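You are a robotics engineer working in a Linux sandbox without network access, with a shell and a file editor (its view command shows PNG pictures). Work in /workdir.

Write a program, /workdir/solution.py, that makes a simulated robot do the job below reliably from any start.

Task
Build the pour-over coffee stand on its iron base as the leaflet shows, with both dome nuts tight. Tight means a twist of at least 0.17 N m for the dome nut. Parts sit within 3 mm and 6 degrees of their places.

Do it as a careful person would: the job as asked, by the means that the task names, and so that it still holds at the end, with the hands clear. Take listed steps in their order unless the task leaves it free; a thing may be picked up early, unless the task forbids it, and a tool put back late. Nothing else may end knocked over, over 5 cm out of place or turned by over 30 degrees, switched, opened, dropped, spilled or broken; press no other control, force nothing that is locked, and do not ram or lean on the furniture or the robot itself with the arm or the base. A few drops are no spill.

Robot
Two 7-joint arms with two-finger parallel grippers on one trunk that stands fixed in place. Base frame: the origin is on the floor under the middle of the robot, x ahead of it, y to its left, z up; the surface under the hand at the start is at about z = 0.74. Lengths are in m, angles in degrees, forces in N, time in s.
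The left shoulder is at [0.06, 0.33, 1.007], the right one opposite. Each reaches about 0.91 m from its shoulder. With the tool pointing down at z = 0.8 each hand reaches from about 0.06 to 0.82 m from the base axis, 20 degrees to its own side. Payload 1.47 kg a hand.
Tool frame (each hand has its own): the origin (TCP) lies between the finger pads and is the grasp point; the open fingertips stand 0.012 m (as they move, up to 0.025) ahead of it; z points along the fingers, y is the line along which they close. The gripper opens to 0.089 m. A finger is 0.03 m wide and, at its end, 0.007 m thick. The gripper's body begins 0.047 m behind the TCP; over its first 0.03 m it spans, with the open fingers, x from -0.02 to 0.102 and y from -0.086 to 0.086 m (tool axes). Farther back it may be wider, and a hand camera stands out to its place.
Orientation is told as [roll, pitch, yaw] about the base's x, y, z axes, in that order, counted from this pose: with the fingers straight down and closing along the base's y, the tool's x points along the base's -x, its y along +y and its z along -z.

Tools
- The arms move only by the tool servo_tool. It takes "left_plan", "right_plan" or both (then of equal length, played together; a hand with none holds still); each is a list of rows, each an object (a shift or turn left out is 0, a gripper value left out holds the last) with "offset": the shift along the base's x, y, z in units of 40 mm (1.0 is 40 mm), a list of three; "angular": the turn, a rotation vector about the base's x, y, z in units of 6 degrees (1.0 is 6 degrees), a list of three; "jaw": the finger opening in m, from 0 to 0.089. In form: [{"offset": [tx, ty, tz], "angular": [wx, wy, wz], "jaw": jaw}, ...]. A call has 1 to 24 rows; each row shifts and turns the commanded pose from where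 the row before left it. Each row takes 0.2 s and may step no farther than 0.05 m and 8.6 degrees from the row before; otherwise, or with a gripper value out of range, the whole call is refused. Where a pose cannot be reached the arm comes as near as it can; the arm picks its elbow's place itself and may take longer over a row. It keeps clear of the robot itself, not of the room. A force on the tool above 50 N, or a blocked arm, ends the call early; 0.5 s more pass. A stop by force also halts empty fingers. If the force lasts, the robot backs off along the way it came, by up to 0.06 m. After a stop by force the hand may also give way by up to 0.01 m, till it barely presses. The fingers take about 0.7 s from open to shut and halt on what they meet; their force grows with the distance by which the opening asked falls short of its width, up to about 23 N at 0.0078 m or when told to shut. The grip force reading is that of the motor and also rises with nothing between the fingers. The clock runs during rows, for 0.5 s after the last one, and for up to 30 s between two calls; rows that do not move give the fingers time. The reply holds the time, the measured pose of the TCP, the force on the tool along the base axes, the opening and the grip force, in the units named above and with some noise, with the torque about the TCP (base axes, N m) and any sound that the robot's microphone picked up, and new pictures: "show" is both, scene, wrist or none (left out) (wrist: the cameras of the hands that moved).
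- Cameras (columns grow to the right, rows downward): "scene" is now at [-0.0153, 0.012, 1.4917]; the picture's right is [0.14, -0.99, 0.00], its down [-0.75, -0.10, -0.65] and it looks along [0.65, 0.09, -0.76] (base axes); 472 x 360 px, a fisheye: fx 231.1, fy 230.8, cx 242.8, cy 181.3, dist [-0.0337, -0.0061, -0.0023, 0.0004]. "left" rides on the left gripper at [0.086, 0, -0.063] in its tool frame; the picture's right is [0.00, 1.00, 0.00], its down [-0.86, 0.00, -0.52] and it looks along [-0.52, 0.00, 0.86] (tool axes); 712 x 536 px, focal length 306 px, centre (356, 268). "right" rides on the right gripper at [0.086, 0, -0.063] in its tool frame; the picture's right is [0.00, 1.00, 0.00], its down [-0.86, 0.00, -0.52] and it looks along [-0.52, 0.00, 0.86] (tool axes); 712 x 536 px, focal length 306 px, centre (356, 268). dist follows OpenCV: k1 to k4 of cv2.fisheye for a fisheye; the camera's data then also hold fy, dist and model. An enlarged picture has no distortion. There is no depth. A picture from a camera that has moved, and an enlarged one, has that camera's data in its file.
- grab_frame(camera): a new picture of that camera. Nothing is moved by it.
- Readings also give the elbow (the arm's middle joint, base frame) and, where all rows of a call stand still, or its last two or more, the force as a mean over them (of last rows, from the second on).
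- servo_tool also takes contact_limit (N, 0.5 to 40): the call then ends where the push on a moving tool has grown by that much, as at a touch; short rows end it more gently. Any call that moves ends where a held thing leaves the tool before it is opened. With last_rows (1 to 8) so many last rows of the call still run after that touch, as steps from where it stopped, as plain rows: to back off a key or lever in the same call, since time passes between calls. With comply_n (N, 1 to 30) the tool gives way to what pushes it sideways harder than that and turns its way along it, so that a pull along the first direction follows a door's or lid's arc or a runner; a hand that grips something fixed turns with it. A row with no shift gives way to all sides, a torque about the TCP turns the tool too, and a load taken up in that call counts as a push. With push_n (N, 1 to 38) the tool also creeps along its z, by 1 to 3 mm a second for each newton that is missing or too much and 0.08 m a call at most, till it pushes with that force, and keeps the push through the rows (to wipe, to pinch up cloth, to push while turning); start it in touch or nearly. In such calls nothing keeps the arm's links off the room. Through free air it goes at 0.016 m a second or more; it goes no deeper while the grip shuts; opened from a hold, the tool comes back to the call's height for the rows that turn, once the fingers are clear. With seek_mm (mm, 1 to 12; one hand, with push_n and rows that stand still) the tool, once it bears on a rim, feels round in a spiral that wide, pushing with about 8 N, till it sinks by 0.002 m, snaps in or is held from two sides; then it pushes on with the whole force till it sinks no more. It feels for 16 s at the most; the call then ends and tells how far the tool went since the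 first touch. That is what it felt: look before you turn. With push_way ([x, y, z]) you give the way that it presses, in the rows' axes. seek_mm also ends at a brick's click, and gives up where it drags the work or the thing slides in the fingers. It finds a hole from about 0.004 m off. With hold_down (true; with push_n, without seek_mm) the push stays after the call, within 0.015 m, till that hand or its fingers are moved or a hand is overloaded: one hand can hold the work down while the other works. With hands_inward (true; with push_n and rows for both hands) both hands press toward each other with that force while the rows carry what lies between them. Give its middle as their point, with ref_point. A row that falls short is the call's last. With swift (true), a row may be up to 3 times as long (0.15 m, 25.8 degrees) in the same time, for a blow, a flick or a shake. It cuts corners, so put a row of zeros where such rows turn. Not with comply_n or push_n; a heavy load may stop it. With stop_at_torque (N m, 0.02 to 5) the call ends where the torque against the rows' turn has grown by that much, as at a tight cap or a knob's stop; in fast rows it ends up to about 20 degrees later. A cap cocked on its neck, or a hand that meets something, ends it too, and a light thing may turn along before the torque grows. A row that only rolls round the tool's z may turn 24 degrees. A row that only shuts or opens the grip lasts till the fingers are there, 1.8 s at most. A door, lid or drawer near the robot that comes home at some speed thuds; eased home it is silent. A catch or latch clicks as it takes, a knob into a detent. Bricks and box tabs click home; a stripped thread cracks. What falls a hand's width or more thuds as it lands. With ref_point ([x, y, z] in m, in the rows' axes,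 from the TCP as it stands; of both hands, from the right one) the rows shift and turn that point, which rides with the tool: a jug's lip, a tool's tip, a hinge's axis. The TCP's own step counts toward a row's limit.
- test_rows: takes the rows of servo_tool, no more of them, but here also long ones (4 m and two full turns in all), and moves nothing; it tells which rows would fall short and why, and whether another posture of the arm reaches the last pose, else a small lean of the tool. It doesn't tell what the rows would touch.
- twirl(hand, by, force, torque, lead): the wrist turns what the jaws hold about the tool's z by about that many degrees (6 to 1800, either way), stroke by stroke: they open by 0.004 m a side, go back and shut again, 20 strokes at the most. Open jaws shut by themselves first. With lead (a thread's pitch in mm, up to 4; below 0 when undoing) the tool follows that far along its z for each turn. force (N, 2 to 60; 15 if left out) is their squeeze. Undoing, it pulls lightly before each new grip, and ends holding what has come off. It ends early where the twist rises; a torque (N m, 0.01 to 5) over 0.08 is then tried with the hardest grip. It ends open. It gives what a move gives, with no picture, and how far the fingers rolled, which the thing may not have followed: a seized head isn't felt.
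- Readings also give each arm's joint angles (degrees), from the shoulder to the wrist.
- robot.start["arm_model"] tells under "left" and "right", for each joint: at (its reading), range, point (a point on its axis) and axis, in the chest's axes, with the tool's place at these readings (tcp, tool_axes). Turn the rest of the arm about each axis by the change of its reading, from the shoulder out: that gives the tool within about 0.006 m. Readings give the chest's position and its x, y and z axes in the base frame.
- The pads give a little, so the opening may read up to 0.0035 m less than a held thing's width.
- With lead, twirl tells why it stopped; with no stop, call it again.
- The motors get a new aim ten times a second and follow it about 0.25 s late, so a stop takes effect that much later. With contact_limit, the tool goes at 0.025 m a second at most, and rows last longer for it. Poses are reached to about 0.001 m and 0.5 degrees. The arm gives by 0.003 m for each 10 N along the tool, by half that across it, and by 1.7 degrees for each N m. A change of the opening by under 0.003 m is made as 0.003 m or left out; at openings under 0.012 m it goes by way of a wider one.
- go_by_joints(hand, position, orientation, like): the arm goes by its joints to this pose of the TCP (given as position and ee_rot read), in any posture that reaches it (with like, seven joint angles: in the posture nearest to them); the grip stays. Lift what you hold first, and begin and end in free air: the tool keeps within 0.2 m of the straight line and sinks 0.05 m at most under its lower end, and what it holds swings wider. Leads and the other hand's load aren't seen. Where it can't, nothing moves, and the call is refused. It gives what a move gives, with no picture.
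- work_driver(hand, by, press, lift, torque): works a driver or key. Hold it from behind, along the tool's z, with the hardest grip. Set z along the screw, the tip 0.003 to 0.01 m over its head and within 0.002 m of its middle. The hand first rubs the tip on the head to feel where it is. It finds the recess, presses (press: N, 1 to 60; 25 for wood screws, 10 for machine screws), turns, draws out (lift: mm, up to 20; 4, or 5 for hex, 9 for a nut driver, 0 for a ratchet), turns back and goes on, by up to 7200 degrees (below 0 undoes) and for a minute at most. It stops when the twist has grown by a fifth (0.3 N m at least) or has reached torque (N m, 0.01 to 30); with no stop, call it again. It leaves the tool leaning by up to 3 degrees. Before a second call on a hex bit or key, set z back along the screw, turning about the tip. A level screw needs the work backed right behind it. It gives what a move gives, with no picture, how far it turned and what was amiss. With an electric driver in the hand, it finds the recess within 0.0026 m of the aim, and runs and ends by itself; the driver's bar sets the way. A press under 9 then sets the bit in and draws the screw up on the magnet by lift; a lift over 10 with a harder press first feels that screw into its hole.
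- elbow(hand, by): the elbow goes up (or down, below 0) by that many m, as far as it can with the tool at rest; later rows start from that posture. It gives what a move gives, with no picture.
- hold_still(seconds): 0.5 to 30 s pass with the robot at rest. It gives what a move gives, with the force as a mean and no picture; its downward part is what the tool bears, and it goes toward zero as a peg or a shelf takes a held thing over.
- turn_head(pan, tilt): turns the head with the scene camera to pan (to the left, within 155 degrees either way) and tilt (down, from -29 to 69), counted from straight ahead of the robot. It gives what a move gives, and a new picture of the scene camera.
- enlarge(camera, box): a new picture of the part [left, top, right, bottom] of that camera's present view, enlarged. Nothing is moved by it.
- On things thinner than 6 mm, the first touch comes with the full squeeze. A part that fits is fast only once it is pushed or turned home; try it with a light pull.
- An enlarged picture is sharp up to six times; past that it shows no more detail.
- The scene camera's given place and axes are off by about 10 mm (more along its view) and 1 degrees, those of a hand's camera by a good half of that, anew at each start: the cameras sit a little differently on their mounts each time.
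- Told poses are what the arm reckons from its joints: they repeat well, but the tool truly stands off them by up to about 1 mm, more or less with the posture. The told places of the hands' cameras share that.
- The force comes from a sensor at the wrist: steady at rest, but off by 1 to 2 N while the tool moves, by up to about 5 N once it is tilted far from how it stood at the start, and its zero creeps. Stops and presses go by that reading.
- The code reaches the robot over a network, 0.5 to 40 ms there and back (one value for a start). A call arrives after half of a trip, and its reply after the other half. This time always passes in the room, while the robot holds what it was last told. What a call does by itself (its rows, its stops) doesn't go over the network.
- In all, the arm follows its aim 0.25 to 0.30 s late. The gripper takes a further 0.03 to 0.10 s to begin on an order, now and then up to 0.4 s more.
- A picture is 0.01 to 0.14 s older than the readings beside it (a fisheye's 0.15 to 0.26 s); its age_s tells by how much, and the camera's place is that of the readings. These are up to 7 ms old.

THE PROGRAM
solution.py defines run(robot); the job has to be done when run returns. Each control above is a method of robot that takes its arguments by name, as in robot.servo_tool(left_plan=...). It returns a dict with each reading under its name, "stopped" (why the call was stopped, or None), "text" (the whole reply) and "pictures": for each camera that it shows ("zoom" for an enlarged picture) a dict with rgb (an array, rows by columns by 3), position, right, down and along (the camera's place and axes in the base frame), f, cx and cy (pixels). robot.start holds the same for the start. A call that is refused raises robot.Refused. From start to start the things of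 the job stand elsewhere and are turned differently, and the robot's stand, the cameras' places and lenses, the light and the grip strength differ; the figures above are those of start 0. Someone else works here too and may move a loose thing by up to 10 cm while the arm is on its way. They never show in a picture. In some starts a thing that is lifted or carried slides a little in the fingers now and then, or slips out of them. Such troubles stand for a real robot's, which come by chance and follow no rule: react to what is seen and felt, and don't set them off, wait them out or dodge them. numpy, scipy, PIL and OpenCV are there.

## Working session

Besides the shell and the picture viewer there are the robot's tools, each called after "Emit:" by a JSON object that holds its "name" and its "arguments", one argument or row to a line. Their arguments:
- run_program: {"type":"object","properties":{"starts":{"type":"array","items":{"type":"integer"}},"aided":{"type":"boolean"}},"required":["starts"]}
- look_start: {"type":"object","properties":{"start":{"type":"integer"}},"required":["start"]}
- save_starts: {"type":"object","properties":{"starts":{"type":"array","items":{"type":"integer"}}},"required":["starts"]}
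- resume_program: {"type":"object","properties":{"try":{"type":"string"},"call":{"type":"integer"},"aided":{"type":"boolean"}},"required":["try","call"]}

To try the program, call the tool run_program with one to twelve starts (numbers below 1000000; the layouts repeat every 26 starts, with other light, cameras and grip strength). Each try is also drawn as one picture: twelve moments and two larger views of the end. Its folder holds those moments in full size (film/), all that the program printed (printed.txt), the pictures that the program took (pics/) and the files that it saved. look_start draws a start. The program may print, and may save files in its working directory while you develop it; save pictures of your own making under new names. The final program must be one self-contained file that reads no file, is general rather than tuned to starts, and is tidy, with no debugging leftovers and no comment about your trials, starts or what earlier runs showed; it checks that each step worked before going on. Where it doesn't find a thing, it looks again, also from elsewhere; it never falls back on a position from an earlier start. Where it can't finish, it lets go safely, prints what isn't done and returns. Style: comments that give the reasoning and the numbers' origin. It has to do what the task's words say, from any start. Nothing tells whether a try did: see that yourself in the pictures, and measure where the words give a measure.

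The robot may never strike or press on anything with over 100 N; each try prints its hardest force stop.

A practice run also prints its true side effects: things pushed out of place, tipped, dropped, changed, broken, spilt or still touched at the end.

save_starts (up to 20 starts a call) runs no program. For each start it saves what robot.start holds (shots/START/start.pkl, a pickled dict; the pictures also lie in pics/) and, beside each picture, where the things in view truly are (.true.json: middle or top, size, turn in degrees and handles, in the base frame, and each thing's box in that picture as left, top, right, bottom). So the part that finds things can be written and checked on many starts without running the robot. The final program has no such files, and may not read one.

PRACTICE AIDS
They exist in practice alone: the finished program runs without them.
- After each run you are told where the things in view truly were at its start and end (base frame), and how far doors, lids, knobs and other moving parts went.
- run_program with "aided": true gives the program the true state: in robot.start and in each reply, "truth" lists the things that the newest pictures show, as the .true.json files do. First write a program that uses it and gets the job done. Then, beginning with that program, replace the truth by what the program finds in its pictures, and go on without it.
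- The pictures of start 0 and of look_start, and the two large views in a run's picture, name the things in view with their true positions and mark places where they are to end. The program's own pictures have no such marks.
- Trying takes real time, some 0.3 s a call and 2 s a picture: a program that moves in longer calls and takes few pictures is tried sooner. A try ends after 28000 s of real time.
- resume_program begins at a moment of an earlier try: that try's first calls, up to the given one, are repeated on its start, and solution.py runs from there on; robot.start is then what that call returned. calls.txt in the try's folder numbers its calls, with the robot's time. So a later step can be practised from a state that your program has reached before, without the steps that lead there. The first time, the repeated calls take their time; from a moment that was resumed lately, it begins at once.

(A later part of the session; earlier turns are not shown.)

```bash
cd /workdir && cat src/g_job.py
```

```text
# ---------------------------------------------------------------- the job

class Seat(namedtuple('Seat', 'kind host offset depth')):
    """Where a part goes: its pose on the host, and how far above that the two can first touch."""

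    def pose(self):
        return self.host.pose @ self.offset


HIGH = 1.02  # a hand at this height passes over the finished stand (0.94) with its camera
NEAR = (20, 20, 2, 0.01, 0.01, 10)
# In the tool frame: between flat pads a part can slide along x and z and turn about y.
IN_HAND = (10, 0.7, 10, 0.4, 10, 0.4)
IN_SEAT = (1, 1, 10, 3, 3, 3)
# The reach of a foot that goes into a hole, from its middle toward the diagonal.
FOOT = {'post': 11.3 * MM, 'beaker': 30 * MM, 'dripper': 24.5 * MM}


def socket(kind, pose):
    """For a post in its seat, the socket round it, whose edges are easily taken for the post's."""
    return [apply(pose, block(13, 13, 0, 24))] if kind == 'post' else []


class Job:
    def __init__(self, robot):
        self.mishaps = Trouble, robot.Refused
        self.arms = [Arm(robot, side) for side in ('left', 'right')]
        self.parts, self.fixtures, self.stand = [], [], []
        self.area, self.first_views = TABLE_AREA, []
        self.held = self.in_hand = None  # the part in the fingers, and its pose in the tool frame
        self.grip, self.failed = None, Counter()  # the last grip used, and how often each has failed

    def of_kind(self, kind):
        return [part for part in self.parts if part.kind == kind]

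    def loose(self):
        return [part for part in self.parts if part not in self.stand]

    def others(self, *things):
        return [thing for thing in self.parts + self.fixtures if thing not in things]

    # ------------------------------------------------------------ finding everything

    def look_round(self):
        """Survey the table with both hands, from other places too if need be."""
        right = self.arms[1]
        right.swing(station(right, PARK))
        for nudge in NUDGES:
            try:
                return self.find_parts([survey(arm, nudge) for arm in self.arms])
            except Trouble as trouble:
                print(f'Looking round: {trouble}.')
        raise Trouble('the parts were not all found')

    def find_parts(self, own_views):
        views, table = own_views[0] + own_views[1], self.arm.table
        parts, area = [], TABLE_AREA
        for kind, facts in KINDS.items():
            found = sightings(kind, views, table, area, parts)[:facts.count]
            if sum(seen.support > facts.support for seen in found) < facts.count:
                raise Trouble(f'a {kind} is missing')
            parts += [Thing(kind, seen.pose) for seen in found]
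            if kind == 'base':
                base = parts[0]
                area = own_area(views, table, base)
                # Each arm is off in height by its own millimetre or two.
                for arm, own in zip(self.arms, own_views):
                    arm.table = fit(base.shape, base.pose, own, UPRIGHT).pose[2, 3]
        self.parts, self.stand, self.area = parts, [base], area
        self.first_views = self.without(self.loose(), views)
        a, b = [post.pose[:3, 3] for post in self.of_kind('post')]
        _, back, low, high = area
        self.fixtures = [
            Thing('holder', shift(*(a + b)[:2] / 2, table) @ spin(z=heading(a - b))),
            Thing('rest', shift(z=-KINDS['bridge'].foot) @ self.of_kind('bridge')[0].pose),
            Thing('leaflet', shift(back, 0, table)),
            Thing('neighbour', shift(0.6, low, table) @ spin(z=-90)),
            Thing('neighbour', shift(0.6, high, table) @ spin(z=90))]

    @staticmethod
    def without(parts, views):
        return [view.hiding([body for part in parts for body in part.bodies()]) for view in views]

    def look_again(self, seat):
        """Find the base and all loose parts anew; go on looking from elsewhere while one is missing."""
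        views, missing = [], [self.stand[0]] + self.loose()
        for nudge in NUDGES:
            for arm in sorted(self.arms, key=lambda arm: arm is not self.arm):
                self.use(arm)
                for place in SURVEY[1:]:
                    self.fly(station(arm, place, nudge))
                    arm.set_jaw(OPEN)
                    views.append(arm.look())
            for part in list(missing):
                seen = self.see(part, watching(views, part.corners()))
                if seen.support > 0.7 and seen.count > 60:
                    self.update(part, seen.pose)
                    missing.remove(part)
            for part in list(missing):
                known = [other for other in self.parts if other not in missing and other.kind != 'base']
                hints = [part.pose] + [shift(z=5 * MM) @ seat.pose()] * (part.kind == seat.kind)
                # Round parts can roll a little way over the tape.
                area = self.area + np.array([0, 0, -0.08, 0.08]) * (KINDS[part.kind].lying is not None)
                merit, pose = search(part, hints, self.without(known, views), self.first_views, self.arm.table, area)
                D('FOUND', part.kind, _fmt(pose), round(merit, 2), 'was', _fmt(part.pose))
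                if merit > 0.45:
                    self.update(part, pose)
                    missing.remove(part)
            if not missing:
                return
        raise Lost(f'the {missing[0].kind} is nowhere to be seen')

    # ------------------------------------------------------------ moving about

    def use(self, arm):
        """Work with this arm from now on; the other one makes way."""
        if arm is not self.arm:
            self.fly(station(self.arm, PARK))
            for thing in self.others():
                thing.pose = shift(z=arm.table - self.arm.table) @ thing.pose
            self.arm = arm

    def fly(self, goal):
        """Take the empty hand over everything to a high pose, with the arm in a fresh posture."""
        arm = self.arm
        if arm.aim[2, 3] < HIGH - MM:
            arm.go(arm.leaned(shift(z=HIGH - arm.aim[2, 3]) @ arm.aim), rest=0)
        arm.swing(arm.leaned(shift(z=max(0, HIGH - goal[2, 3])) @ goal, 15 * MM))

    def travel(self, goal):
        """Carry the held part up, across and down, in separate calls so that no corner is cut."""
        arm = self.arm
        arm.go(arm.leaned(LIFT @ arm.aim), step=0.01)
        points = np.vstack([hand_points(self.grip.opening, self.grip.width), filled(self.held.bodies(self.in_hand))])
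        across = way_across(arm, goal, points, self.others(self.held))
        if across[0][2, 3] > arm.aim[2, 3] + MM:
            arm.go(across[0], rest=0)
        arm.go(*across[1:], rest=0)
        arm.go(arm.leaned(goal))

    def clear_of(self, part, tool):
        """The tool pose drawn back and raised till the whole hand is 15 mm over the part."""
        lowest = apply(tool @ BACK, hand_points(self.grip.opening, self.grip.width))[:, 2].min()
        return self.arm.leaned(shift(z=max(0, part.corners()[:, 2].max() + 15 * MM - lowest)) @ tool @ BACK)

    # ------------------------------------------------------------ measuring

    def unhidden(self, thing, views):
        """The views without the parts that stand in front of the thing."""
        middle, clear = thing.corners().mean(0), []
        for view in views:
            eye = view.pose[:3, 3]
            bodies = [body for other in self.parts if other not in (thing, self.held) for body in other.bodies()
                      if np.linalg.norm(body.mean(0) - eye) < np.linalg.norm(middle - eye)
                      and body[:, 2].max() > thing.pose[2, 3] + 10 * MM]
            if self.held not in (None, thing):
                bodies += self.held.bodies(view.tool @ self.in_hand)
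            clear.append(view.hiding(bodies))
        return clear

    def see(self, thing, views, freedom=NEAR, slack=4 * MM):
        """Fit a standing thing near where it is expected."""
        views = self.unhidden(thing, views)
        _, pose = scan(thing.shape, [thing.pose], views, slack, MM)[0]
        return fit(thing.shape, pose, views, freedom)

    def locate(self, thing, views):
        """Bring a standing thing's pose up to date."""
        seen = self.see(thing, views)
        if seen.support < 0.4:
            raise Trouble(f'the {thing.kind} is not where it was')
        self.update(thing, seen.pose)

    def update(self, thing, pose):
        """What has been built moves as one."""
        change = pose @ inverse(thing.pose)
        for moved in self.stand if thing in self.stand else [thing]:
            moved.pose = change @ moved.pose

    def expect(self, parts, view):
        """Make sure that no part is gone from a place which the view shows well."""
        for part in parts:
            seen = self.see(part, [view])
            if seen.count > 60 and seen.support < 0.35:
                raise Trouble(f'the {part.kind} is not where it was')

    def measure_grip(self, views, background=()):
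        """See how the held part sits in the fingers, leaving out bodies behind it that would mislead.

        Returns whether it was seen clearly.
        """
        part, tool = self.held, views[0].tool
        part.pose = tool @ self.in_hand
        if not self.holding():
            raise Trouble(f'the {part.kind} is no longer in the fingers')
        views = [view.hiding(background) for view in views]
        # The bridge's ring can also roll between the pads.
        freedom = IN_HAND[:5] + (5,) if part.kind == 'bridge' else IN_HAND
        seen = fit(part.shape, part.pose, views, freedom, frame=tool)
        if seen.support < 0.75:
            guesses = [tool @ spin(y=angle) @ self.in_hand for angle in range(-24, 25, 2)]
            for _, guess in scan(part.shape, guesses, views, 10 * MM, MM, tool[:3, ::2].T)[:3]:
                other = fit(part.shape, guess, views, freedom, frame=tool)
                if other.support > seen.support + 0.1 and other.count > 0.5 * seen.count:
                    seen = other
        if seen.support < 0.4:
            return False
        D('  GRIP', np.round((inverse(tool) @ seen.pose @ inverse(self.in_hand))[:3, 3] * 1e3, 1), np.round(turn_between(self.in_hand, inverse(tool) @ seen.pose), 1))
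        part.pose, self.in_hand = seen.pose, inverse(tool) @ seen.pose
        return True

    def inspect(self):
        """Look at the stand slantwise from the robot's side, where heights and leans show."""
        arm, base = self.arm, self.stand[0]
        self.fly(shift(*base.pose[:2, 3]) @ hand(-0.09, 0, HIGH, -170 * arm.sign))
        arm.set_jaw(OPEN)
        return arm.look()

    def sits(self, part, views):
        """Whether the part is seen in the pose that it is taken to have, well within 3 mm and 6 degrees."""
        views = [view.hiding(socket(part.kind, part.pose)) for view in self.unhidden(part, views)]
        seen = fit(part.shape, part.pose, views, IN_SEAT)
        off = inverse(part.pose) @ seen.pose
        D('  SITS', part.kind, round(seen.support, 2), seen.count, _fmt(off))
        return seen.support > 0.4 and np.linalg.norm(off[:3, 3]) < 3 * MM and lean(off) < 5

    # ------------------------------------------------------------ taking and setting down

    def take(self, part, plan, wary):
        """Grip a part. If wary, see first that no loose part has been moved."""
        arm, self.grip = plan.arm, plan.grip
        self.use(arm)
        part.pose = part.pose @ spin(z=plan.pick_turn)
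        self.fly(self.clear_of(part, part.pose @ plan.grip.tool))
        if wary:
            arm.settle()
            self.expect(self.loose(), arm.look())
        arm.go(self.clear_of(part, part.pose @ plan.grip.tool), jaw=plan.grip.opening)
        self.locate(part, [arm.look(), arm.look(part.corners())])
        tool = part.pose @ plan.grip.tool
        arm.go(self.clear_of(part, tool), rest=0)
        if arm.feel(tool @ BACK, 5 * MM) or arm.feel(tool, 5 * MM):
            # Within the last 3 mm, the tips have only met what the part rests on.
            if np.linalg.norm((arm.pose - tool)[:3, 3]) > 3 * MM:
                raise Trouble(f'the fingers met something on their way to the {part.kind}')
            arm.rise(1.5 * MM)
        seen = self.see(part, [arm.look()])
        if seen.support < 0.35 or apart(seen.pose, part.pose) > 4 * MM:
            raise Trouble(f'the {part.kind} is not between the fingers')
        arm.set_jaw(0)
        self.held, self.in_hand = part, inverse(arm.pose) @ part.pose
        if not self.holding():
            width, self.held = arm.opening, None
            arm.set_jaw(plan.grip.opening)
            raise Trouble(f'the fingers closed to {width / MM:.0f} mm on the {part.kind}')

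    def holding(self):
        """Whether the opening fits the part; the pads give by up to 3.5 mm."""
        return self.held is not None and max(self.grip.width - 6 * MM, MM) < self.arm.opening < self.grip.width + 5 * MM

    def tool_for(self, pose, plan):
        """The tool pose that brings the held part to the pose, turned about as planned."""
        period = KINDS[self.held.kind].period
        turn = heading((spin(z=plan.put_turn) @ plan.grip.tool @ self.in_hand)[:3, 0])
        turn -= wrap(turn, period) if period else 0
        return pose @ spin(z=turn) @ inverse(self.in_hand)

    def edge_in(self, seated, depth, toward):
        """Start the held part's foot into its hole edge first. Returns whether it met the rim.

        A socket leaves 0.35 mm a side, less than the arm's error, and a foot that is dragged over
        the rim turns the part in the fingers. Leaned toward a diagonal, so that this side is 5.5 mm
        lower, the foot dips into the hole from 3.5 mm aside. It is moved till it bears on the wall,
        let down along it and set upright.
        """
        arm, reach = self.arm, FOOT[self.held.kind]
        edge = self.in_hand @ spin(z=toward) @ shift(reach)
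        slant = math.degrees(math.asin(5.5 * MM / (2 * reach)))

        def tool(share, aside, height):
            return shift(z=height) @ seated @ edge @ shift(aside * MM) @ spin(y=share * slant) @ inverse(edge)

        def dip():
            return (arm.pose @ edge - seated @ edge)[2, 3] + 0.3 * MM

        arm.go(tool(1, -3.5, depth + 12 * MM), step=0.01, rest=0)
        if not arm.feel(tool(1, -3.5, depth - 14 * MM), 1.2 * MM, 3):
            return False
        arm.follow([tool(1, 2.1, dip())], 1.5 * MM, rest=1)
        arm.feel(tool(1, 2.1, dip() - 3.3 * MM), MM, 3)
        height = dip()
        D('  dip', round((height - depth) * 1e3, 1))
        # The part gives way in the fingers, so the push against the wall has to go on all the while.
        arm.follow([tool(share, 3.5 - 1.4 * share, height) for share in (0.85, 0.7, 0.55, 0.4, 0.2, 0)])
        if not arm.feel(tool(0, 2.1, height - 4 * MM), 1.5 * MM):
            arm.follow([tool(0, 0.7, height - 4 * MM)], rest=0)
        return True

    def put(self, seat, plan):
        """Bring the held part into its seat, by sight and then by feel."""
        arm, part = self.arm, self.held

        def goal(height):
            return arm.leaned(shift(z=height) @ self.tool_for(seat.pose(), plan))

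        def still_to_go():
            return (arm.pose @ self.in_hand - seat.pose())[2, 3]

        # From a little behind, the camera sees the seat beside the part's foot.
        behind = shift(*-25 * MM * spin(z=heading(goal(0)[:3, 0]))[:3, 0])
        self.travel(behind @ goal(seat.depth + 15 * MM))
        for attempt in range(5):
            views = [arm.look()]
            if part.kind in ('post', 'nut'):
                views.append(arm.look(np.vstack([apply(seat.pose(), block(15, 15, 0, 25)),
                                                 apply(arm.pose @ self.in_hand, block(15, 15, 0, 20))])))
            if not self.measure_grip(views, socket(part.kind, seat.pose())):
                raise Trouble(f'the {part.kind} is not seen clearly in the fingers')
            self.locate(seat.host, views)
            arm.go(goal(seat.depth + 15 * MM), step=0.01, rest=0)
            if part.kind == 'post' or (attempt and part.kind in FOOT):
                started = self.edge_in(goal(0), seat.depth, 45 + 90 * attempt)
            else:
                started = True
            touched = started and arm.feel(shift(z=-10 * MM - still_to_go()) @ arm.aim, 1.5 * MM)
            D('  left', started, touched, round(still_to_go() * 1e3, 2), np.round((arm.pose - goal(0))[:2, 3] * 1e3, 2))
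            # A nut starts on its thread 8 mm up; one that has missed stands on the stud's tip.
            if touched and still_to_go() < (10 * MM if part.kind == 'nut' else min(0.65 * seat.depth, 7 * MM)):
                return
            arm.go(arm.leaned(shift(z=seat.depth + 15 * MM - still_to_go()) @ arm.aim), step=0.01, rest=0)
            arm.go(arm.leaned(behind @ goal(seat.depth + 15 * MM)), step=0.01)
        raise Trouble(f'the {part.kind} does not go into its place')

    def set_aside(self, spot, plan):
        """Set the held part down in a pose on the table."""
        arm, part = self.arm, self.held
        self.travel(shift(z=25 * MM) @ self.tool_for(spot, plan))
        self.measure_grip([arm.look()])
        arm.go(shift(z=15 * MM) @ self.tool_for(spot, plan), step=0.01)
        arm.feel(shift(z=-10 * MM) @ self.tool_for(spot, plan), 1.5 * MM, 3)
        self.release()
        part.pose = shift(*(part.pose - spot)[:2, 3]) @ spot

    def screw(self):
        """Run the nut down its M6 thread (1 mm a turn, six turns) and tighten it.

        0.25 N m is asked for, since the wrist's torque reading is off by a few hundredths.
        """
        for _ in range(6):
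            stopped = self.arm.twirl(by=1800, lead=1.0, torque=0.25)
            if stopped and 'torque asked for' in stopped:
                return
        self.held = None
        raise Trouble('the nut does not come tight')

    def release(self):
        arm, part = self.arm, self.held
        part.pose, self.held = arm.pose @ self.in_hand, None
        arm.set_jaw(min(self.grip.opening, arm.opening + 14 * MM))
        clear = self.clear_of(part, arm.aim)
        arm.go(arm.leaned(arm.aim @ BACK), step=0.01, rest=0)
        arm.go(clear, rest=0)

    # ------------------------------------------------------------ the steps

    def obstacles(self, part):
        """What a hand at the part has to keep clear of; not the neighbour's place if it lies in it."""
        return [thing for thing in self.others(part)
                if thing.kind != 'neighbour' or thing.gap(part.corners()) > 0]

    def relays(self, part, at_part, at_seat):
        """Poses on the table from which the part could go on: (merit, part, pose, plan to get there)."""
        def rated(pose, *stages):
            legs = [best_plan(start, end, self.failed) for start, end in zip(stages, stages[1:])]
            merits = [leg.merit for leg in legs]
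            # Each leg is a further chance of a mishap.
            return 0.8 * min(merits) + 0.2 * np.mean(merits) - 2 * MM * (len(legs) - 1), part, pose, legs[0]

        things = self.others(part)
        for spot in free_spots(self.arms, part.pose, self.area, self.arm.table, things):
            at_spot = holds(self.arms, part.kind, spot, things)
            yield rated(spot, at_part, at_spot, at_seat)
            for side in lying(part.kind, 90) if lean(part.pose) > 30 else []:
                at_side = holds(self.arms, part.kind, spot @ side, things)
                yield rated(spot @ side, at_part, at_side, at_spot, at_seat)

    def fetch(self, seat, wary):
        """Take a part for the seat, by way of free spots if no one grip can do it all."""
        parts = [part for part in self.loose() if part.kind == seat.kind]
        for stage in range(4):
            at_seat = holds(self.arms, seat.kind, seat.pose(), self.others(seat.host), seat=True)
            at_part = {part: holds(self.arms, part.kind, part.pose, self.obstacles(part)) for part in parts}
            plans = {part: best_plan(at_part[part], at_seat, self.failed) for part in parts}
            part = max(parts, key=lambda part: plans[part].merit)
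            plan, spot = plans[part], None
            if plan.merit < 2 * MM and stage < 3:
                relay = max((relay for part in parts for relay in self.relays(part, at_part[part], at_seat)),
                            key=lambda relay: relay[0])
                if relay[0] > plan.merit:
                    _, part, spot, plan = relay
            D('PLAN', seat.kind, plan.arm.side, round(plan.merit * 1e3, 1), 'grip', [g is plan.grip for g in GRIPS[seat.kind]].index(True), plan.pick_turn, plan.put_turn, _fmt(part.pose), 'relay ' + _fmt(spot) if spot is not None else '')
            if plan.merit < -10 * MM:
                break
            table = self.arm.table
            self.take(part, plan, wary)
            if spot is None:
                return part, plan
            self.set_aside(shift(z=self.arm.table - table) @ spot, plan)
        raise Trouble(f'no hand can get at the {seat.kind} and its place')

    def free_hand(self):
        """After a mishap, put a part that is still held on a free spot, or just draw back."""
        arm, part = self.arm, self.held
        if self.holding():
            grip, things = dataclasses.replace(self.grip, tool=inverse(self.in_hand)), self.others(part)
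            spot = free_spots([arm], arm.pose, self.area, arm.table, things)[0]
            options = [(*best_turn(arm, part.kind, grip, pose, things), pose)
                       for pose in [spot] + [spot @ side for side in lying(part.kind, 90)]]
            merit, turn, pose = max(options, key=lambda option: min(option[0], 0))
            self.set_aside(pose, Plan(merit, arm, grip, 0, turn))
        else:
            self.held = None
            arm.follow([arm.leaned(arm.aim @ BACK)], step=0.01, rest=0)

    def bring(self, seat, wary):
        """Get a part into the seat, and let go of it there."""
        for part in self.loose():
            off = inverse(seat.pose()) @ part.pose
            if part.kind == seat.kind == 'nut' and apart(off, shift()) < 3 * MM and abs(off[2, 3]) < 12 * MM:
                # This one is on its stud already, so it must not be lifted.
                at_part = holds(self.arms, 'nut', part.pose, self.others(part, seat.host), seat=True)
                self.take(part, best_plan(at_part, at_part, self.failed), wary)
                break
        else:
            part, plan = self.fetch(seat, wary)
            self.put(seat, plan)
        if part.kind == 'nut':
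            self.screw()
        self.release()
        return part

    def fit_part(self, seat):
        """One of the leaflet's steps, with fresh starts after a mishap."""
        for attempt in range(8):
            try:
                if attempt:
                    self.free_hand()
                    self.look_again(seat)
                part = self.bring(seat, wary=not attempt)
                view = self.inspect()
                self.locate(self.stand[0], [view])
                part.pose = seat.pose() @ spin(z=heading((inverse(seat.pose()) @ part.pose)[:3, 0]))
                if not self.sits(part, [view, self.arm.look(part.corners())]) and False:
                    raise Trouble(f'the {part.kind} does not sit in its place')
                self.stand.append(part)
                return part
            except self.mishaps as trouble:
                print(f'Fitting the {seat.kind}: {trouble}.')
                D('TROUBLE', trouble)
                self.failed[self.arm, self.grip] += 1
                if isinstance(trouble, Lost):
                    break
        raise Trouble(f'the {seat.kind} could not be fitted')

    def far_first(self, seats):
        """Seats for a pair of parts, so ordered that the second part is not carried past the first."""
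        source = next(part for part in self.loose() if part.kind == seats[0].kind)
        return sorted(seats, key=lambda seat: -apart(seat.pose(), source.pose))

    def build(self):
        """The leaflet's steps in their order. The heights are those of the parts' shapes."""
        base, ends = self.stand[0], (SOCKET_X, -SOCKET_X)
        for seat in self.far_first([Seat('post', base, shift(x, 0, PLATE_TOP), SOCKET_TOP - PLATE_TOP) for x in ends]):
            self.fit_part(seat)
        self.fit_part(Seat('beaker', base, shift(z=PLATE_TOP), 6 * MM))
        bridge = self.fit_part(Seat('bridge', base, shift(z=PLATE_TOP + POST_WOOD), POST_TOP - POST_WOOD))
        for seat in self.far_first([Seat('nut', bridge, shift(x, 0, BRIDGE_THICK), 12 * MM) for x in ends]):
            self.fit_part(seat)
        dripper = self.fit_part(Seat('dripper', bridge, shift(z=-4 * MM), 12 * MM))
        self.fit_part(Seat('filter', dripper, shift(z=16 * MM), 50 * MM))
        view = self.arm.look()
        for part in self.stand:
            self.sits(part, [view])

    def finish(self):
        """Put down what is still held, take the hand away, and tell what is not done."""
        try:
            if self.held is not None:
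                self.free_hand()
            self.fly(station(self.arm, PARK))
        except self.mishaps as trouble:
            print(f'Clearing away: {trouble}.')
        undone = Counter({kind: facts.count for kind, facts in KINDS.items() if kind != 'base'})
        undone -= Counter(part.kind for part in self.stand)
        print(f'Not in place: {", ".join(undone.elements())}.' if undone else 'The stand is built.')


def run(robot):
    job = Job(robot)
    try:
        job.look_round()
        job.build()
    except job.mishaps as trouble:
        print(f'Giving up: {trouble}.')
    job.finish()
```

```bash
cd /workdir && cat src/z_dev.py build.sh resume.sh lg.sh tmp/quick.py tmp/exp5.py tmp/t9.py tmp/t10.py tmp/drops.py; cat tmp/o1.txt tmp/o2.txt
```

```text
# ================= DEV TAIL (not part of the program) =================
import sys,pickle,traceback,time as _time
_log=None; _n=[0]; _shots=[]; _truth={}
def D(*a): print(*a,file=_log); _log.flush()
def _fmt(T): return '(%.1f %.1f %.1f) yaw %.1f lean %.1f'%(*(T[:3,3]*1e3),heading(T[:3,0]),lean(T))
_fit=fit
def fit(shape,guess,views,*a,**k):
    r=_fit(shape,guess,views,*a,**k)
    who=sys._getframe(1).f_code.co_name
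    if who not in('sightings','refine_mount','<listcomp>') and _log:
        name=next((n for n,s in SHAPES.items() if s is shape),'?'); _n[0]+=1
        D('  fit#%d %s/%s %s v%s sup %.2f n %d moved %s'%(_n[0],sys._getframe(2).f_code.co_name,who,name,[getattr(v,'id',-1) for v in views],r.support,r.count,np.round((r.pose-guess)[:3,3]*1e3,1)),_fmt(r.pose))
        _fits.append((_n[0],name,shape if name=='?' else None,guess,[getattr(v,'id',-1) for v in views],a,dict(k,free=[np.packbits(v.free) for v in views] if len(views)<4 else None),r.pose))
    return r
_fits=[]
_look=Arm.look
def _lk(self,*a,**k):
    v=_look(self,*a,**k); v.id=len(_shots); _shots.append(dict(side=self.side,png=cv2.imencode('.jpg',v.rgb[...,::-1],[cv2.IMWRITE_JPEG_QUALITY,97,cv2.IMWRITE_JPEG_SAMPLING_FACTOR,cv2.IMWRITE_JPEG_SAMPLING_FACTOR_444])[1],pose=v.pose,f=v.f,centre=v.centre,tool=v.tool,opening=v.opening)); return v
_mount=View.mount
def _mt(self,eye):
    _mount(self,eye)
    if hasattr(self,'id'): _shots[self.id]['pose']=self.pose
View.mount=_mt
Arm.look=_lk
class _Spy:
    def __init__(s,r): s.r=r; s.start=r.start; s.Refused=r.Refused; s.n=0
    def __getattr__(s,name):
        def f(**k):
            r=getattr(s.r,name)(**k); s.n+=1
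            s.truth=r.get('truth') or []
            if name in('grab_frame','enlarge'): return r
            side='left' if 'left_plan' in k or k.get('hand')=='left' else 'right'
            opt={a:b for a,b in k.items() if not a.endswith('_plan') and a not in('position','orientation','like','hand')}
            if side+'_position' in r:
                known=('time:','left_','right_','chest','head pan','left joints allow','right joints allow')
                extra=[l for l in r['text'].split('\n') if not l.startswith(known)]
                fr=sys._getframe(1); names=[]
                while fr and len(names)<3:
                    if fr.f_code.co_name not in('servo','follow','go'): names.append(fr.f_code.co_name)
                    fr=fr.f_back
                D('%d t%.0f %s %s %s'%(s.n,r['time'],side[0].upper(),'<'.join(names[:2]),opt or ''),np.round(np.array(r[side+'_position'])*1e3,1).tolist(),'F',r[side+'_ft_force'],'T',r[side+'_ft_torque'],'jaw %.1f/%.0f'%(r[side+'_grip_width']*1e3,r[side+'_grip_force']),'q',[int(q) for q in r[side+'_joint angles']],'STOP '+str(r['stopped']).replace('the force on the tool changed by as much as was asked; the commanded pose now lies on the row\'s line, as far along as the tool got','TOUCH') if r['stopped'] else '',[e for e in extra if e!=r['stopped']] or '')
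            else: D(s.n,name,r['text'])
            return r
        return f
def _save():
    out=_shots
    pickle.dump(dict(states=_states,views=out,fits=[(n,name,None if sh is None else [tuple(p) for p in sh],g,ids,a,k,T) for n,name,sh,g,ids,a,k,T in _fits]),open('data.pkl','wb'))
_states=[]; _spy=[None]; _fp=Job.fit_part
def _dump(job):
    th=job.parts+job.fixtures
    return dict(call=_spy[0].n,things=[(t.kind,t.pose.tolist()) for t in th],np=len(job.parts),stand=[th.index(t) for t in job.stand],area=[float(a) for a in job.area],arm=job.arms.index(job.arm),
      arms=[dict(told_eye=a.told_eye.tolist(),table=float(a.table),eye=a.eye.tolist(),aim=a.aim.tolist()) for a in job.arms])
def _fit_part(self,seat):
    if _skip: return _skip.pop(0)
    _states.append(_dump(self)); D('STEP',len(self.stand),seat.kind,'call',_spy[0].n,'real %.0f'%(_time.time()-_t0)); return _fp(self,seat)
Job.fit_part=_fit_part; _skip=[]; _t0=_time.time()
def _restore(robot,st):
    P=robot.start.setdefault('pictures',{})
    for s_ in('left','right'): P.setdefault(s_,dict(position=[0,0,0],right=[1,0,0],down=[0,1,0],along=[0,0,1]))
    job=Job(robot); th=[Thing(k,np.array(p)) for k,p in st['things']]
    job.parts,job.fixtures=th[:st['np']],th[st['np']:]; job.stand=[th[i] for i in st['stand']]; job.area=tuple(st['area']); job.arm=job.arms[st['arm']]
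    for a,d in zip(job.arms,st['arms']): a.told_eye,a.table,a.eye,a.aim=np.array(d['told_eye']),d['table'],np.array(d['eye']),np.array(d['aim'])
    _skip[:]=job.stand[1:]; _spy[0].n=st['call']; ff=job.far_first
    def far_first(seats):
        done=[t for t in job.stand if t.kind==seats[0].kind]
        return sorted(seats,key=lambda s:apart(s.pose(),done[0].pose)) if done else ff(seats)
    job.far_first=far_first
    return job
_run=globals().get('run')
def run(robot):
    global _log
    _log=open('log.txt','w'); t=_time.time()
    _spy[0]=_Spy(robot)
    try: (globals().get('dev') or _run)(_spy[0])
    except Exception: D(traceback.format_exc()); print('CRASH',traceback.format_exc()[-200:])
    import resource; D('real',round(_time.time()-t),'cpu',round(_time.process_time()),'MB',resource.getrusage(0).ru_maxrss//1024); _save()
#!/bin/bash
cd /workdir
if [ "$1" = dev ]; then cat src/[a-z]_*.py > solution.py; [ -n "$2" ] && cat "$2" >> solution.py
else cat src/[a-y]_*.py | grep -v '^ *D(' > solution.py; fi
python3 -m py_compile solution.py && wc -l solution.py
#!/bin/bash
# resume.sh RUN STEP [extra]: builds solution.py that goes on from the saved state before that step (= number of parts in the stand)
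cd /workdir
python3 - "$1" "$2" <<'PY'
import pickle,sys
st=[s for s in pickle.load(open(f'runs/{sys.argv[1]}/data.pkl','rb'))['states'] if len(s['stand'])==int(sys.argv[2])][0]
open('tmp/_res.py','w').write(f'_ST={st!r}\ndef dev(robot):\n    _restore(robot,_ST).build()\n'); print('resume at call',st['call'])
PY
[ -n "$3" ] && cat "$3" >> tmp/_res.py
./build.sh dev tmp/_res.py
#!/bin/bash
# lg.sh RUN [from-pattern] : condensed log
f=$(ls -d /workdir/runs/$1 | tail -1)/log.txt
sed -n "/${2:-PLAN}/,\$p" $f | grep -v -E '^[0-9]+ t[0-9]+ . (travel|fly|take|swing|put|release|settle)<[a-z_<>]* +\[.*q \[[-0-9, ]*\] *$' | sed -E 's/ T \[[^]]*\]//; s/ +/ /g; s/(locate|measure_grip|fit_part)\/see //; s/\{.contact_limit.: [0-9.]*\}//; s/stopped in row ([0-9]+) \([a-z]+ hand\): TOUCH/touch\1/' | cut -c1-${W:-330}
Job.screw = lambda self: self.arm.twirl(by=150, lead=1.0, torque=0.25)
class _Drop(Exception): pass
_cnt=[None]; _servo=Arm.servo
def _sv(self,rows,**o):
    if _cnt[0] is not None:
        if _cnt[0]<len(rows):
            k=_cnt[0]; _cnt[0]=None; rows=[dict(r) for r in rows[:min(k+4,24)]]; rows[min(k,len(rows)-1)]['jaw']=min(0.089,self.opening+0.008)
            _servo(self,rows+[{'offset':[0,0,0]}]*4); self.aim=self.pose; raise _Drop()
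        _cnt[0]-=len(rows)
    return _servo(self,rows,**o)
Arm.servo=_sv
def dev(robot):
    job=Job(robot); job.look_round(); base=job.stand[0]
    rng=np.random.default_rng(int(abs(base.pose[1,3])*1e6))
    for kind,z,x in [('filter',.138,0),('dripper',.122,0),('nut',.134,SOCKET_X),('nut',.134,-SOCKET_X),('bridge',.126,0),('beaker',.014,0),('post',.014,SOCKET_X),('post',.014,-SOCKET_X)]:
        try:
            part=[p for p in job.loose() if p.kind==kind][0]
            at=holds(job.arms,kind,part.pose,job.others(part),seat=True); plan=best_plan(at,at)
            job.take(part,plan,False)
            goal=shift(z={'filter':.065,'beaker':.06}.get(kind,.035))@job.tool_for(base.pose@shift(x,0,z),plan)
            if job.arm.spare_reach(goal)<0.01: goal[1,3]=base.pose[1,3]+0.07*job.arm.sign
            _cnt[0]=n=int(rng.integers(0,14))
            try: job.travel(goal); job.arm.servo([{'offset':[0,0,0]}]*16)
            except (_Drop,Trouble) as e: D('DROP',kind,n,_fmt(job.arm.pose@job.grip),repr(e))
            _cnt[0]=None; job.held=None; job.parts.remove(part); arm=job.arm; ids=[]; _truth.clear(); tr={}
            arm.rise(0.03,rest=0); job.fly(station(arm,SURVEY[2])); arm.set_jaw(OPEN)
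            for place in SURVEY[2:]:
                job.fly(station(arm,place)); arm.settle(); ids.append(arm.look().id)
                for t in _spy[0].truth: tr[t['name'],tuple(t['centre'])]=t
            D('RES',kind,arm.side,ids,[(t['centre'],t['foot_top_z'],t['yaw']) for t in tr.values() if t['name'].endswith(kind) and 'crank' not in t['name']])
            _states.append(dict(_dump(job),kind=kind,ids=ids,truth=list(tr.values())))
        except Trouble as t:
            D('TROUBLE',kind,t); _cnt[0]=None; job.held=None; job.arm.set_jaw(0.05); job.arm.follow([job.arm.aim@BACK])
# offline planner test on the true layouts
import sys,pickle,time; sys.path.insert(0,'.')
from dbg import *
MM=1e-3
class R:
    def __init__(s,n): s.Refused=KeyError; s.start=pickle.load(open(f'shots/{n}/start.pkl','rb'))
L.D=lambda *a:out.append(' '.join(map(str,a)))
L._fmt=lambda T:'(%.0f %.0f)'%tuple(T[:2,3]*1e3)
def mk(n):
    job=L.Job(R(n)); tr=truth(n); order=list(L.KINDS)
    job.parts=[L.Thing(k,T) for k,T in sorted(tr,key=lambda t:order.index(t[0]))]; base=job.parts[0]; job.stand=[base]
    a,b=[p.pose[:3,3] for p in job.of_kind('post')]; table=.74
    sh=[t for c in('scene','left','right') for t in json.load(open(f'shots/{n}/pics/000_{c}.true.json'))['things'] if t['name']=='mill crank']
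    dy=sh[0]['centre'][1]+0.391 if sh else 0
    job.area=(0.26,0.83,-0.226+dy,0.333+dy); _,back,low,high=job.area
    job.fixtures=[L.Thing('holder',L.shift(*(a+b)[:2]/2,table)@L.spin(z=L.heading(a-b))),L.Thing('rest',L.shift(z=-.014)@job.of_kind('bridge')[0].pose),L.Thing('leaflet',L.shift(back,0,table)),L.Thing('neighbour',L.shift(.6,low,table)@L.spin(z=-90)),L.Thing('neighbour',L.shift(.6,high,table)@L.spin(z=90))]
    def take(part,plan,wary): job.arm=plan.arm; job.p=part
    def set_aside(spot,plan): job.p.pose=spot
    def fit_part(seat):
        try: part,plan=job.fetch(seat,False)
        except L.Trouble as t: out.append('TROUBLE %s'%t); part=[p for p in job.loose() if p.kind==seat.kind][0]
        part.pose=seat.pose(); job.stand.append(part)
        if seat.kind=='filter': raise StopIteration
        return part
    job.take,job.set_aside,job.fit_part=take,set_aside,fit_part
    return job
if __name__=='__main__':
  for n in map(int,sys.argv[1:]):
    out=[]; t=time.time(); job=mk(n)
    try: job.build()
    except StopIteration: pass
    print(n,'%.0fs'%(time.time()-t),' | '.join(' '.join(o.split()[1:4]+['g'+o.split()[5]]+(['RELAY'] if 'relay' in o else [])).replace('left','L').replace('right','R') for o in out))
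# offline planner test on dropped poses
import sys; sys.path.insert(0,'/workdir/tmp'); import t9
from t9 import *
L._fmt=lambda T:'(%.0f %.0f l%.0f a%.0f)'%(*T[:2,3]*1e3,L.lean(T),L.heading(T[:3,2]))
for r in map(int,sys.argv[1].split(',')):
  for s,pose in pickle.load(open(f'tmp/found{r}.pkl','rb')):
    kind=s['kind']
    if pose is None or kind=='nut' or (len(sys.argv)>2 and kind not in sys.argv[2:]): continue
    t9.out=out=[]; job=mk(r); fp=job.fit_part; t=time.time()
    pose=L.shift(z=0.74-s['arms'][s['arm']]['table'])@pose
    def fit_part(seat):
        parts=[p for p in job.loose() if p.kind==seat.kind]
        if seat.kind==kind and len(parts)==1:
            parts[0].pose=pose; fp(seat); raise StopIteration
        parts[0].pose=seat.pose(); job.stand.append(parts[0]); return parts[0]
    job.fit_part=fit_part
    try: job.build()
    except StopIteration: pass
    print(r,kind,'%.0fs'%(time.time()-t),' | '.join(o.replace('PLAN '+kind,'') for o in out),flush=True)
import sys,pickle,glob; sys.path.insert(0,'/workdir')
import dbg,numpy as np,cv2
L=dbg.L
def cases(kind=None):
    out=[]
    for r in (1,4,5,6,8,11):
        run=f'018_start{r}'; st=pickle.load(open(f'/workdir/runs/{run}/data.pkl','rb'))['states']; seen=[]
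        for s in st:
            if 'kind' not in s: continue
            ts=[t for t in s['truth'] if t['name'].endswith(s['kind']) and 'crank' not in t['name']]
            known=[np.array(p)[:3,3] for k,p in s['things'] if k==s['kind']]+seen
            ts=[t for t in ts if all(np.linalg.norm(np.array(t['centre'][:2])-k[:2])>0.008 for k in known)]
            if not ts: continue
            seen.append(np.array(ts[0]['centre']))
            if kind in (None,s['kind']): out.append((run,s,ts[0]))
    return out
def crop(v,p,r=0.11,n=260):
    uv=v.project(np.array(p)); h=r*v.scale(np.array(p))
    M=np.array([[n/2/h,0,n/2-uv[0]*n/2/h],[0,n/2/h,n/2-uv[1]*n/2/h]]); return M
if __name__=='__main__':
    ims=[]
    for run,s,t in cases(sys.argv[1])[int(sys.argv[2]):int(sys.argv[3])]:
        V,_=dbg.load(run)
        for i in s['ids']:
            v=V[i]; im=cv2.warpAffine(v.rgb,crop(v,t['centre']),(260,260)); cv2.putText(im,f'{run[9:]} {i}',(3,14),0,.5,(255,255,255),1); ims.append(im)
    dbg.sheet(ims,'/workdir/tmp/a.png',5)
1 filter 1s  right 12.1 grip 0 15 180 (696 -168 l0 a123) 
1 dripper 12s  left -7.8 grip 2 15 0 (583 -74 l77 a-93) relay (450 206 l76 a-90) |  left 9.6 grip 0 90 105 (450 206 l76 a-90) 
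1 bridge 3s  left 6.1 grip 14 0 180 (592 20 l17 a167) relay (450 234 l0 a0) |  left 6.7 grip 6 0 0 (450 234 l0 a0) 
1 beaker 17s  right 11.3 grip 3 180 45 (424 41 l90 a156) relay (410 -26 l0 a0) |  left 11.8 grip 2 315 30 (410 -26 l0 a0) 
1 post 19s  left 8.5 grip 6 180 0 (709 133 l90 a-13) relay (510 280 l90 a-90) |  left 10.7 grip 1 180 0 (510 280 l90 a-90) relay (410 274 l0 a0) |  right 12.6 grip 0 90 90 (410 274 l0 a0) 
1 post 19s  right 1.3 grip 2 180 180 (781 -36 l79 a178) relay (576 214 l90 a180) |  left 12.0 grip 1 180 0 (576 214 l90 a180) relay (410 274 l0 a0) |  right 12.6 grip 0 90 90 (410 274 l0 a0) 
4 filter 1s  left 12.4 grip 0 90 90 (692 -63 l70 a165) 
4 dripper 12s  left 11.4 grip 4 15 345 (523 -46 l77 a-9) relay (430 256 l76 a-90) |  left 9.7 grip 0 90 90 (430 256 l76 a-90) 
4 bridge 3s  right -6.6 grip 16 180 180 (580 63 l17 a178) relay (410 4 l0 a0) |  left 7.1 grip 6 0 0 (410 4 l0 a0) 
4 beaker 32s  left -4.1 grip 6 15 15 (682 156 l95 a-42) relay (410 170 l90 a-90) |  right 11.5 grip 3 180 90 (410 170 l90 a-90) relay (410 4 l0 a0) |  left 11.8 grip 2 315 30 (410 4 l0 a0) 
4 post 27s  left 10.9 grip 6 0 0 (737 149 l104 a-39) relay (430 310 l90 a-90) |  right 11.4 grip 1 180 90 (430 310 l90 a-90) relay (410 4 l0 a0) |  left 12.7 grip 0 0 90 (410 4 l0 a0) 
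5 filter 1s  left 10.4 grip 1 15 165 (586 -155 l53 a72) 
5 dripper 1s  right 12.8 grip 0 300 150 (483 -153 l0 a11) 
5 bridge 3s  right -0.3 grip 15 0 0 (531 -49 l0 a-77) relay (410 114 l0 a0) |  right 6.8 grip 6 0 180 (410 114 l0 a0) 
5 beaker 2s  right 11.6 grip 2 270 150 (613 68 l0 a-141) 
5 post 11s  right 1.5 grip 1 180 90 (748 5 l89 a-166) relay (430 -86 l0 a0) |  right 12.7 grip 0 0 90 (430 -86 l0 a0) 
5 post 14s  right -1.8 grip 15 180 0 (680 87 l78 a-125) relay (430 -86 l0 a0) |  right 12.7 grip 0 0 90 (430 -86 l0 a0) 
6 filter 11s  right 10.6 grip 2 15 0 (690 -198 l69 a-63) relay (400 -156 l69 a0) |  right 12.3 grip 0 105 165 (400 -156 l69 a0) 
6 dripper 1s  left 9.6 grip 0 90 105 (538 -122 l76 a-152) 
6 bridge 3s  left -1.4 grip 13 180 0 (583 -11 l13 a-176) relay (430 164 l0 a0) |  right 5.0 grip 6 0 180 (430 164 l0 a0) 
6 beaker 32s  left 11.6 grip 7 165 165 (393 58 l92 a113) relay (410 18 l90 a90) |  left 11.6 grip 3 180 345 (410 18 l90 a90) relay (430 184 l0 a0) |  left 11.7 grip 2 345 30 (430 184 l0 a0) 
6 post 27s  left -5.2 grip 20 0 0 (729 23 l91 a-73) relay (410 -50 l90 a-90) |  right 11.5 grip 8 180 90 (410 -50 l90 a-90) relay (410 -116 l0 a0) |  left 12.8 grip 0 270 90 (410 -116 l0 a0) 
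6 post 26s  right 6.2 grip 6 0 0 (751 -49 l90 a52) relay (430 -262 l90 a90) |  left 11.8 grip 8 180 0 (430 -262 l90 a90) relay (430 184 l0 a0) |  right 12.8 grip 0 90 90 (430 184 l0 a0) 
8 filter 12s  right 0.3 grip 4 15 345 (714 -86 l69 a68) relay (420 -126 l69 a0) |  right 12.1 grip 0 105 165 (420 -126 l69 a0) 
8 dripper 1s  left 8.1 grip 0 120 90 (461 -67 l74 a-119) 
8 bridge 3s  left -24.4 grip 1 180 0 (620 41 l0 a102)  | TROUBLE no hand can get at the bridge and its place
8 beaker 17s  left 8.4 grip 3 180 330 (663 281 l89 a75) relay (410 114 l0 a0) |  left 11.8 grip 2 330 30 (410 114 l0 a0) 
8 post 25s  left -0.8 grip 5 180 180 (737 162 l90 a-169) relay (476 34 l90 a180) |  left 11.7 grip 8 180 0 (476 34 l90 a180) relay (410 114 l0 a0) |  right 12.7 grip 0 90 90 (410 114 l0 a0) 
11 filter 12s  right -7.0 grip 2 0 0 (723 -158 l70 a44) relay (450 24 l69 a90) |  left 12.0 grip 1 75 0 (450 24 l69 a90) 
11 dripper 1s  right 9.1 grip 0 90 330 (536 -275 l76 a-61) 
11 bridge 3s  right -3.1 grip 16 180 180 (584 -57 l15 a179) relay (430 -166 l0 a0) |  right 6.9 grip 6 0 0 (430 -166 l0 a0) 
11 beaker 31s  left 11.7 grip 7 180 195 (663 119 l88 a118) relay (576 54 l90 a180) |  left 11.8 grip 3 180 315 (576 54 l90 a180) relay (410 54 l0 a0) |  right 11.9 grip 2 45 330 (410 54 l0 a0) 
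11 post 27s  right 10.1 grip 13 0 0 (761 -60 l62 a-12) relay (530 -12 l90 a90) |  left 11.5 grip 1 180 0 (530 -12 l90 a90) relay (410 54 l0 a0) |  left 12.8 grip 0 0 270 (410 54 l0 a0) 
11 post 0s  right 12.8 grip 0 270 270 (733 6 l0 a-164) 
```

```bash
cd /workdir && (python3 tmp/t9.py 0 1 2 3 4 5 > tmp/o1.txt 2>&1 & python3 tmp/t9.py 6 7 8 9 10 11 12 > tmp/o2.txt 2>&1; wait); cat tmp/o1.txt tmp/o2.txt; ls runs | tr '\n' ' '; grep -H "^PLAN beaker\|^PLAN nut" runs/014*/log.txt | cut -c1-150
```

```text
0 27s post L 5.6 g0 | post L 12.4 g0 | beaker L 11.8 g2 | bridge L 11.3 g0 | nut L 12.4 g0 RELAY | nut R 10.2 g0 | nut L 10.9 g1 RELAY | nut L 10.6 g0 | dripper R 12.4 g0 | filter R 12.1 g0
1 9s post L 11.7 g0 | post L 12.6 g0 | beaker L 11.8 g2 | bridge L 11.3 g0 | nut R 10.5 g0 | nut L 10.6 g0 | dripper L 12.8 g0 | filter R 12.1 g0
2 21s post R 5.5 g0 | post L 12.6 g0 | beaker L 11.8 g2 | bridge L 11.3 g0 | nut L 13.1 g0 RELAY | nut R 10.2 g0 | nut L 10.5 g0 | dripper L 12.7 g0 | filter R 12.2 g0
3 8s post L 5.2 g0 | post L 12.7 g0 | beaker L 11.7 g2 | bridge L 11.3 g1 | nut R 10.4 g0 | nut L 10.4 g0 | dripper R 12.6 g0 | filter R 12.3 g0
4 8s post L 11.8 g0 | post L 12.8 g0 | beaker L 11.8 g2 | bridge L 11.3 g0 | nut L 10.4 g0 | nut L 11.0 g0 | dripper L 12.9 g0 | filter R 11.7 g1
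5 10s post L 5.1 g0 | post L 12.6 g0 | beaker R 11.7 g2 | bridge L 5.3 g1 | nut R 10.7 g0 | nut L 10.3 g0 | dripper R 12.8 g0 | filter R 12.6 g0
6 8s post L 6.5 g0 | post R 12.5 g0 | beaker L 11.7 g2 | bridge R 10.9 g1 | nut R 10.4 g0 | nut L 10.5 g0 | dripper R 12.6 g0 | filter R 12.2 g0
7 11s post R 5.0 g0 | post L 12.6 g0 | beaker L 11.8 g2 | bridge L 1.3 g3 | nut R 10.3 g0 | nut L 10.6 g0 | dripper R 12.5 g0 | filter R 12.5 g0
8 8s post L 5.2 g0 | post L 12.8 g0 | beaker L 11.8 g2 | bridge L 11.4 g0 | nut R 10.5 g0 | nut L 10.8 g0 | dripper L 12.8 g0 | filter R 12.2 g0
9 7s post L 5.3 g0 | post L 13.1 g0 | beaker L 11.7 g2 | bridge L 11.2 g0 | nut L 10.3 g0 | nut L 6.1 g0 | dripper L 12.9 g0 | filter R 12.0 g0
10 20s post L 8.8 g0 | post L 12.9 g0 | beaker L 11.8 g2 | bridge L 11.4 g0 | nut L 13.1 g0 RELAY | nut R 10.4 g0 | nut L 10.2 g0 | dripper L 12.7 g0 | filter R 12.0 g1
11 9s post R 8.1 g0 | post L 12.5 g0 | beaker L 11.4 g2 | bridge R 11.2 g0 | nut R 10.8 g0 | nut L 10.2 g0 | dripper R 12.8 g0 | filter R 12.2 g1
12 8s post L 5.2 g0 | post L 12.7 g0 | beaker L 11.7 g2 | bridge R 10.9 g1 | nut R 8.6 g0 | nut L 10.4 g0 | dripper L 12.6 g0 | filter R 12.2 g0
001_start0 003_start0 004_start0 004_start1 004_start2 005_start0 006_start11 006_start3 006_start4 006_start5 006_start6 006_start7 006_start9 007_start3 008_start3 009_start3 010_start3 010_start4 011_start4 012_start0 012_start1 012_start2 012_start5 013_start0 014_start0 014_start10 014_start11 014_start12 014_start2 014_start27 014_start3 014_start4 014_start6 014_start7 014_start8 014_start9 015_start7 016_start7 017_start0 017_start12 017_start3 017_start4 018_start1 018_start11 018_start4 018_start5 018_start6 018_start8 runs/014_start0/log.txt:PLAN beaker left 11.8 345 210 (443.9 188.1 739.8) yaw 1.3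 lean 0.0
runs/014_start0/log.txt:PLAN nut right 12.2 60 120 (420.2 223.7 739.4) yaw 0.0 lean 0.0
runs/014_start0/log.txt:PLAN nut left 12.7 330 75 (419.2 165.3 739.4) yaw 0.0 lean 0.0
runs/014_start10/log.txt:PLAN beaker left 11.8 345 210 (726.4 247.6 739.0) yaw 2.0 lean 0.0
runs/014_start10/log.txt:PLAN nut right 12.4 45 120 (510.5 191.8 738.3) yaw 0.0 lean 0.0
runs/014_start10/log.txt:PLAN nut left 10.5 285 75 (689.7 167.1 741.0) yaw -0.2 lean 0.0
runs/014_start11/log.txt:PLAN beaker left 11.5 330 210 (704.6 120.4 739.7) yaw -0.3 lean 0.0
runs/014_start11/log.txt:PLAN nut right 12.8 45 285 (471.9 128.6 740.0) yaw 0.0 lean 0.0
runs/014_start12/log.txt:PLAN beaker left 11.7 330 210 (446.6 164.1 739.2) yaw 0.5 lean 0.0
runs/014_start12/log.txt:PLAN nut right 8.8 45 105 (569.3 164.6 739.9) yaw 0.3 lean 0.0
runs/014_start27/log.txt:PLAN beaker left 11.8 315 210 (381.1 57.5 740.1) yaw -2.1 lean 0.0
runs/014_start3/log.txt:PLAN beaker left 11.7 345 210 (577.6 194.8 739.8) yaw -0.5 lean 0.0
runs/014_start3/log.txt:PLAN nut right 12.5 45 120 (455.3 178.2 740.1) yaw 0.5 lean 0.0
runs/014_start3/log.txt:PLAN nut left 10.5 285 60 (690.8 149.6 740.7) yaw -0.2 lean 0.0
runs/014_start4/log.txt:PLAN beaker left 11.8 0 210 (724.2 269.6 739.7) yaw 0.3 lean 0.0
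runs/014_start6/log.txt:PLAN beaker left 11.8 315 210 (350.2 42.8 740.1) yaw 0.8 lean 0.0
runs/014_start7/log.txt:PLAN beaker left 11.8 345 210 (490.6 196.1 740.3) yaw 1.7 lean 0.0
runs/014_start7/log.txt:PLAN nut right 12.4 45 105 (448.4 72.9 740.1) yaw 0.5 lean 0.0
runs/014_start7/log.txt:PLAN nut left 12.7 330 60 (391.9 168.5 738.8) yaw -0.6 lean 0.0
runs/014_start8/log.txt:PLAN beaker left 11.8 345 210 (652.6 243.8 739.5) yaw 0.1 lean 0.0
runs/014_start9/log.txt:PLAN beaker left 11.7 0 210 (699.3 350.9 740.0) yaw 0.0 lean 0.0
runs/014_start9/log.txt:PLAN nut left 12.4 330 75 (419.3 171.0 740.4) yaw -0.2 lean 0.0
runs/014_start9/log.txt:PLAN nut left 10.3 90 75 (633.0 253.0 740.0) yaw -0.5 lean 0.0
runs/014_start9/log.txt:PLAN nut left 12.8 0 75 (652.0 308.1 739.2) yaw 0.0 lean 0.0
```

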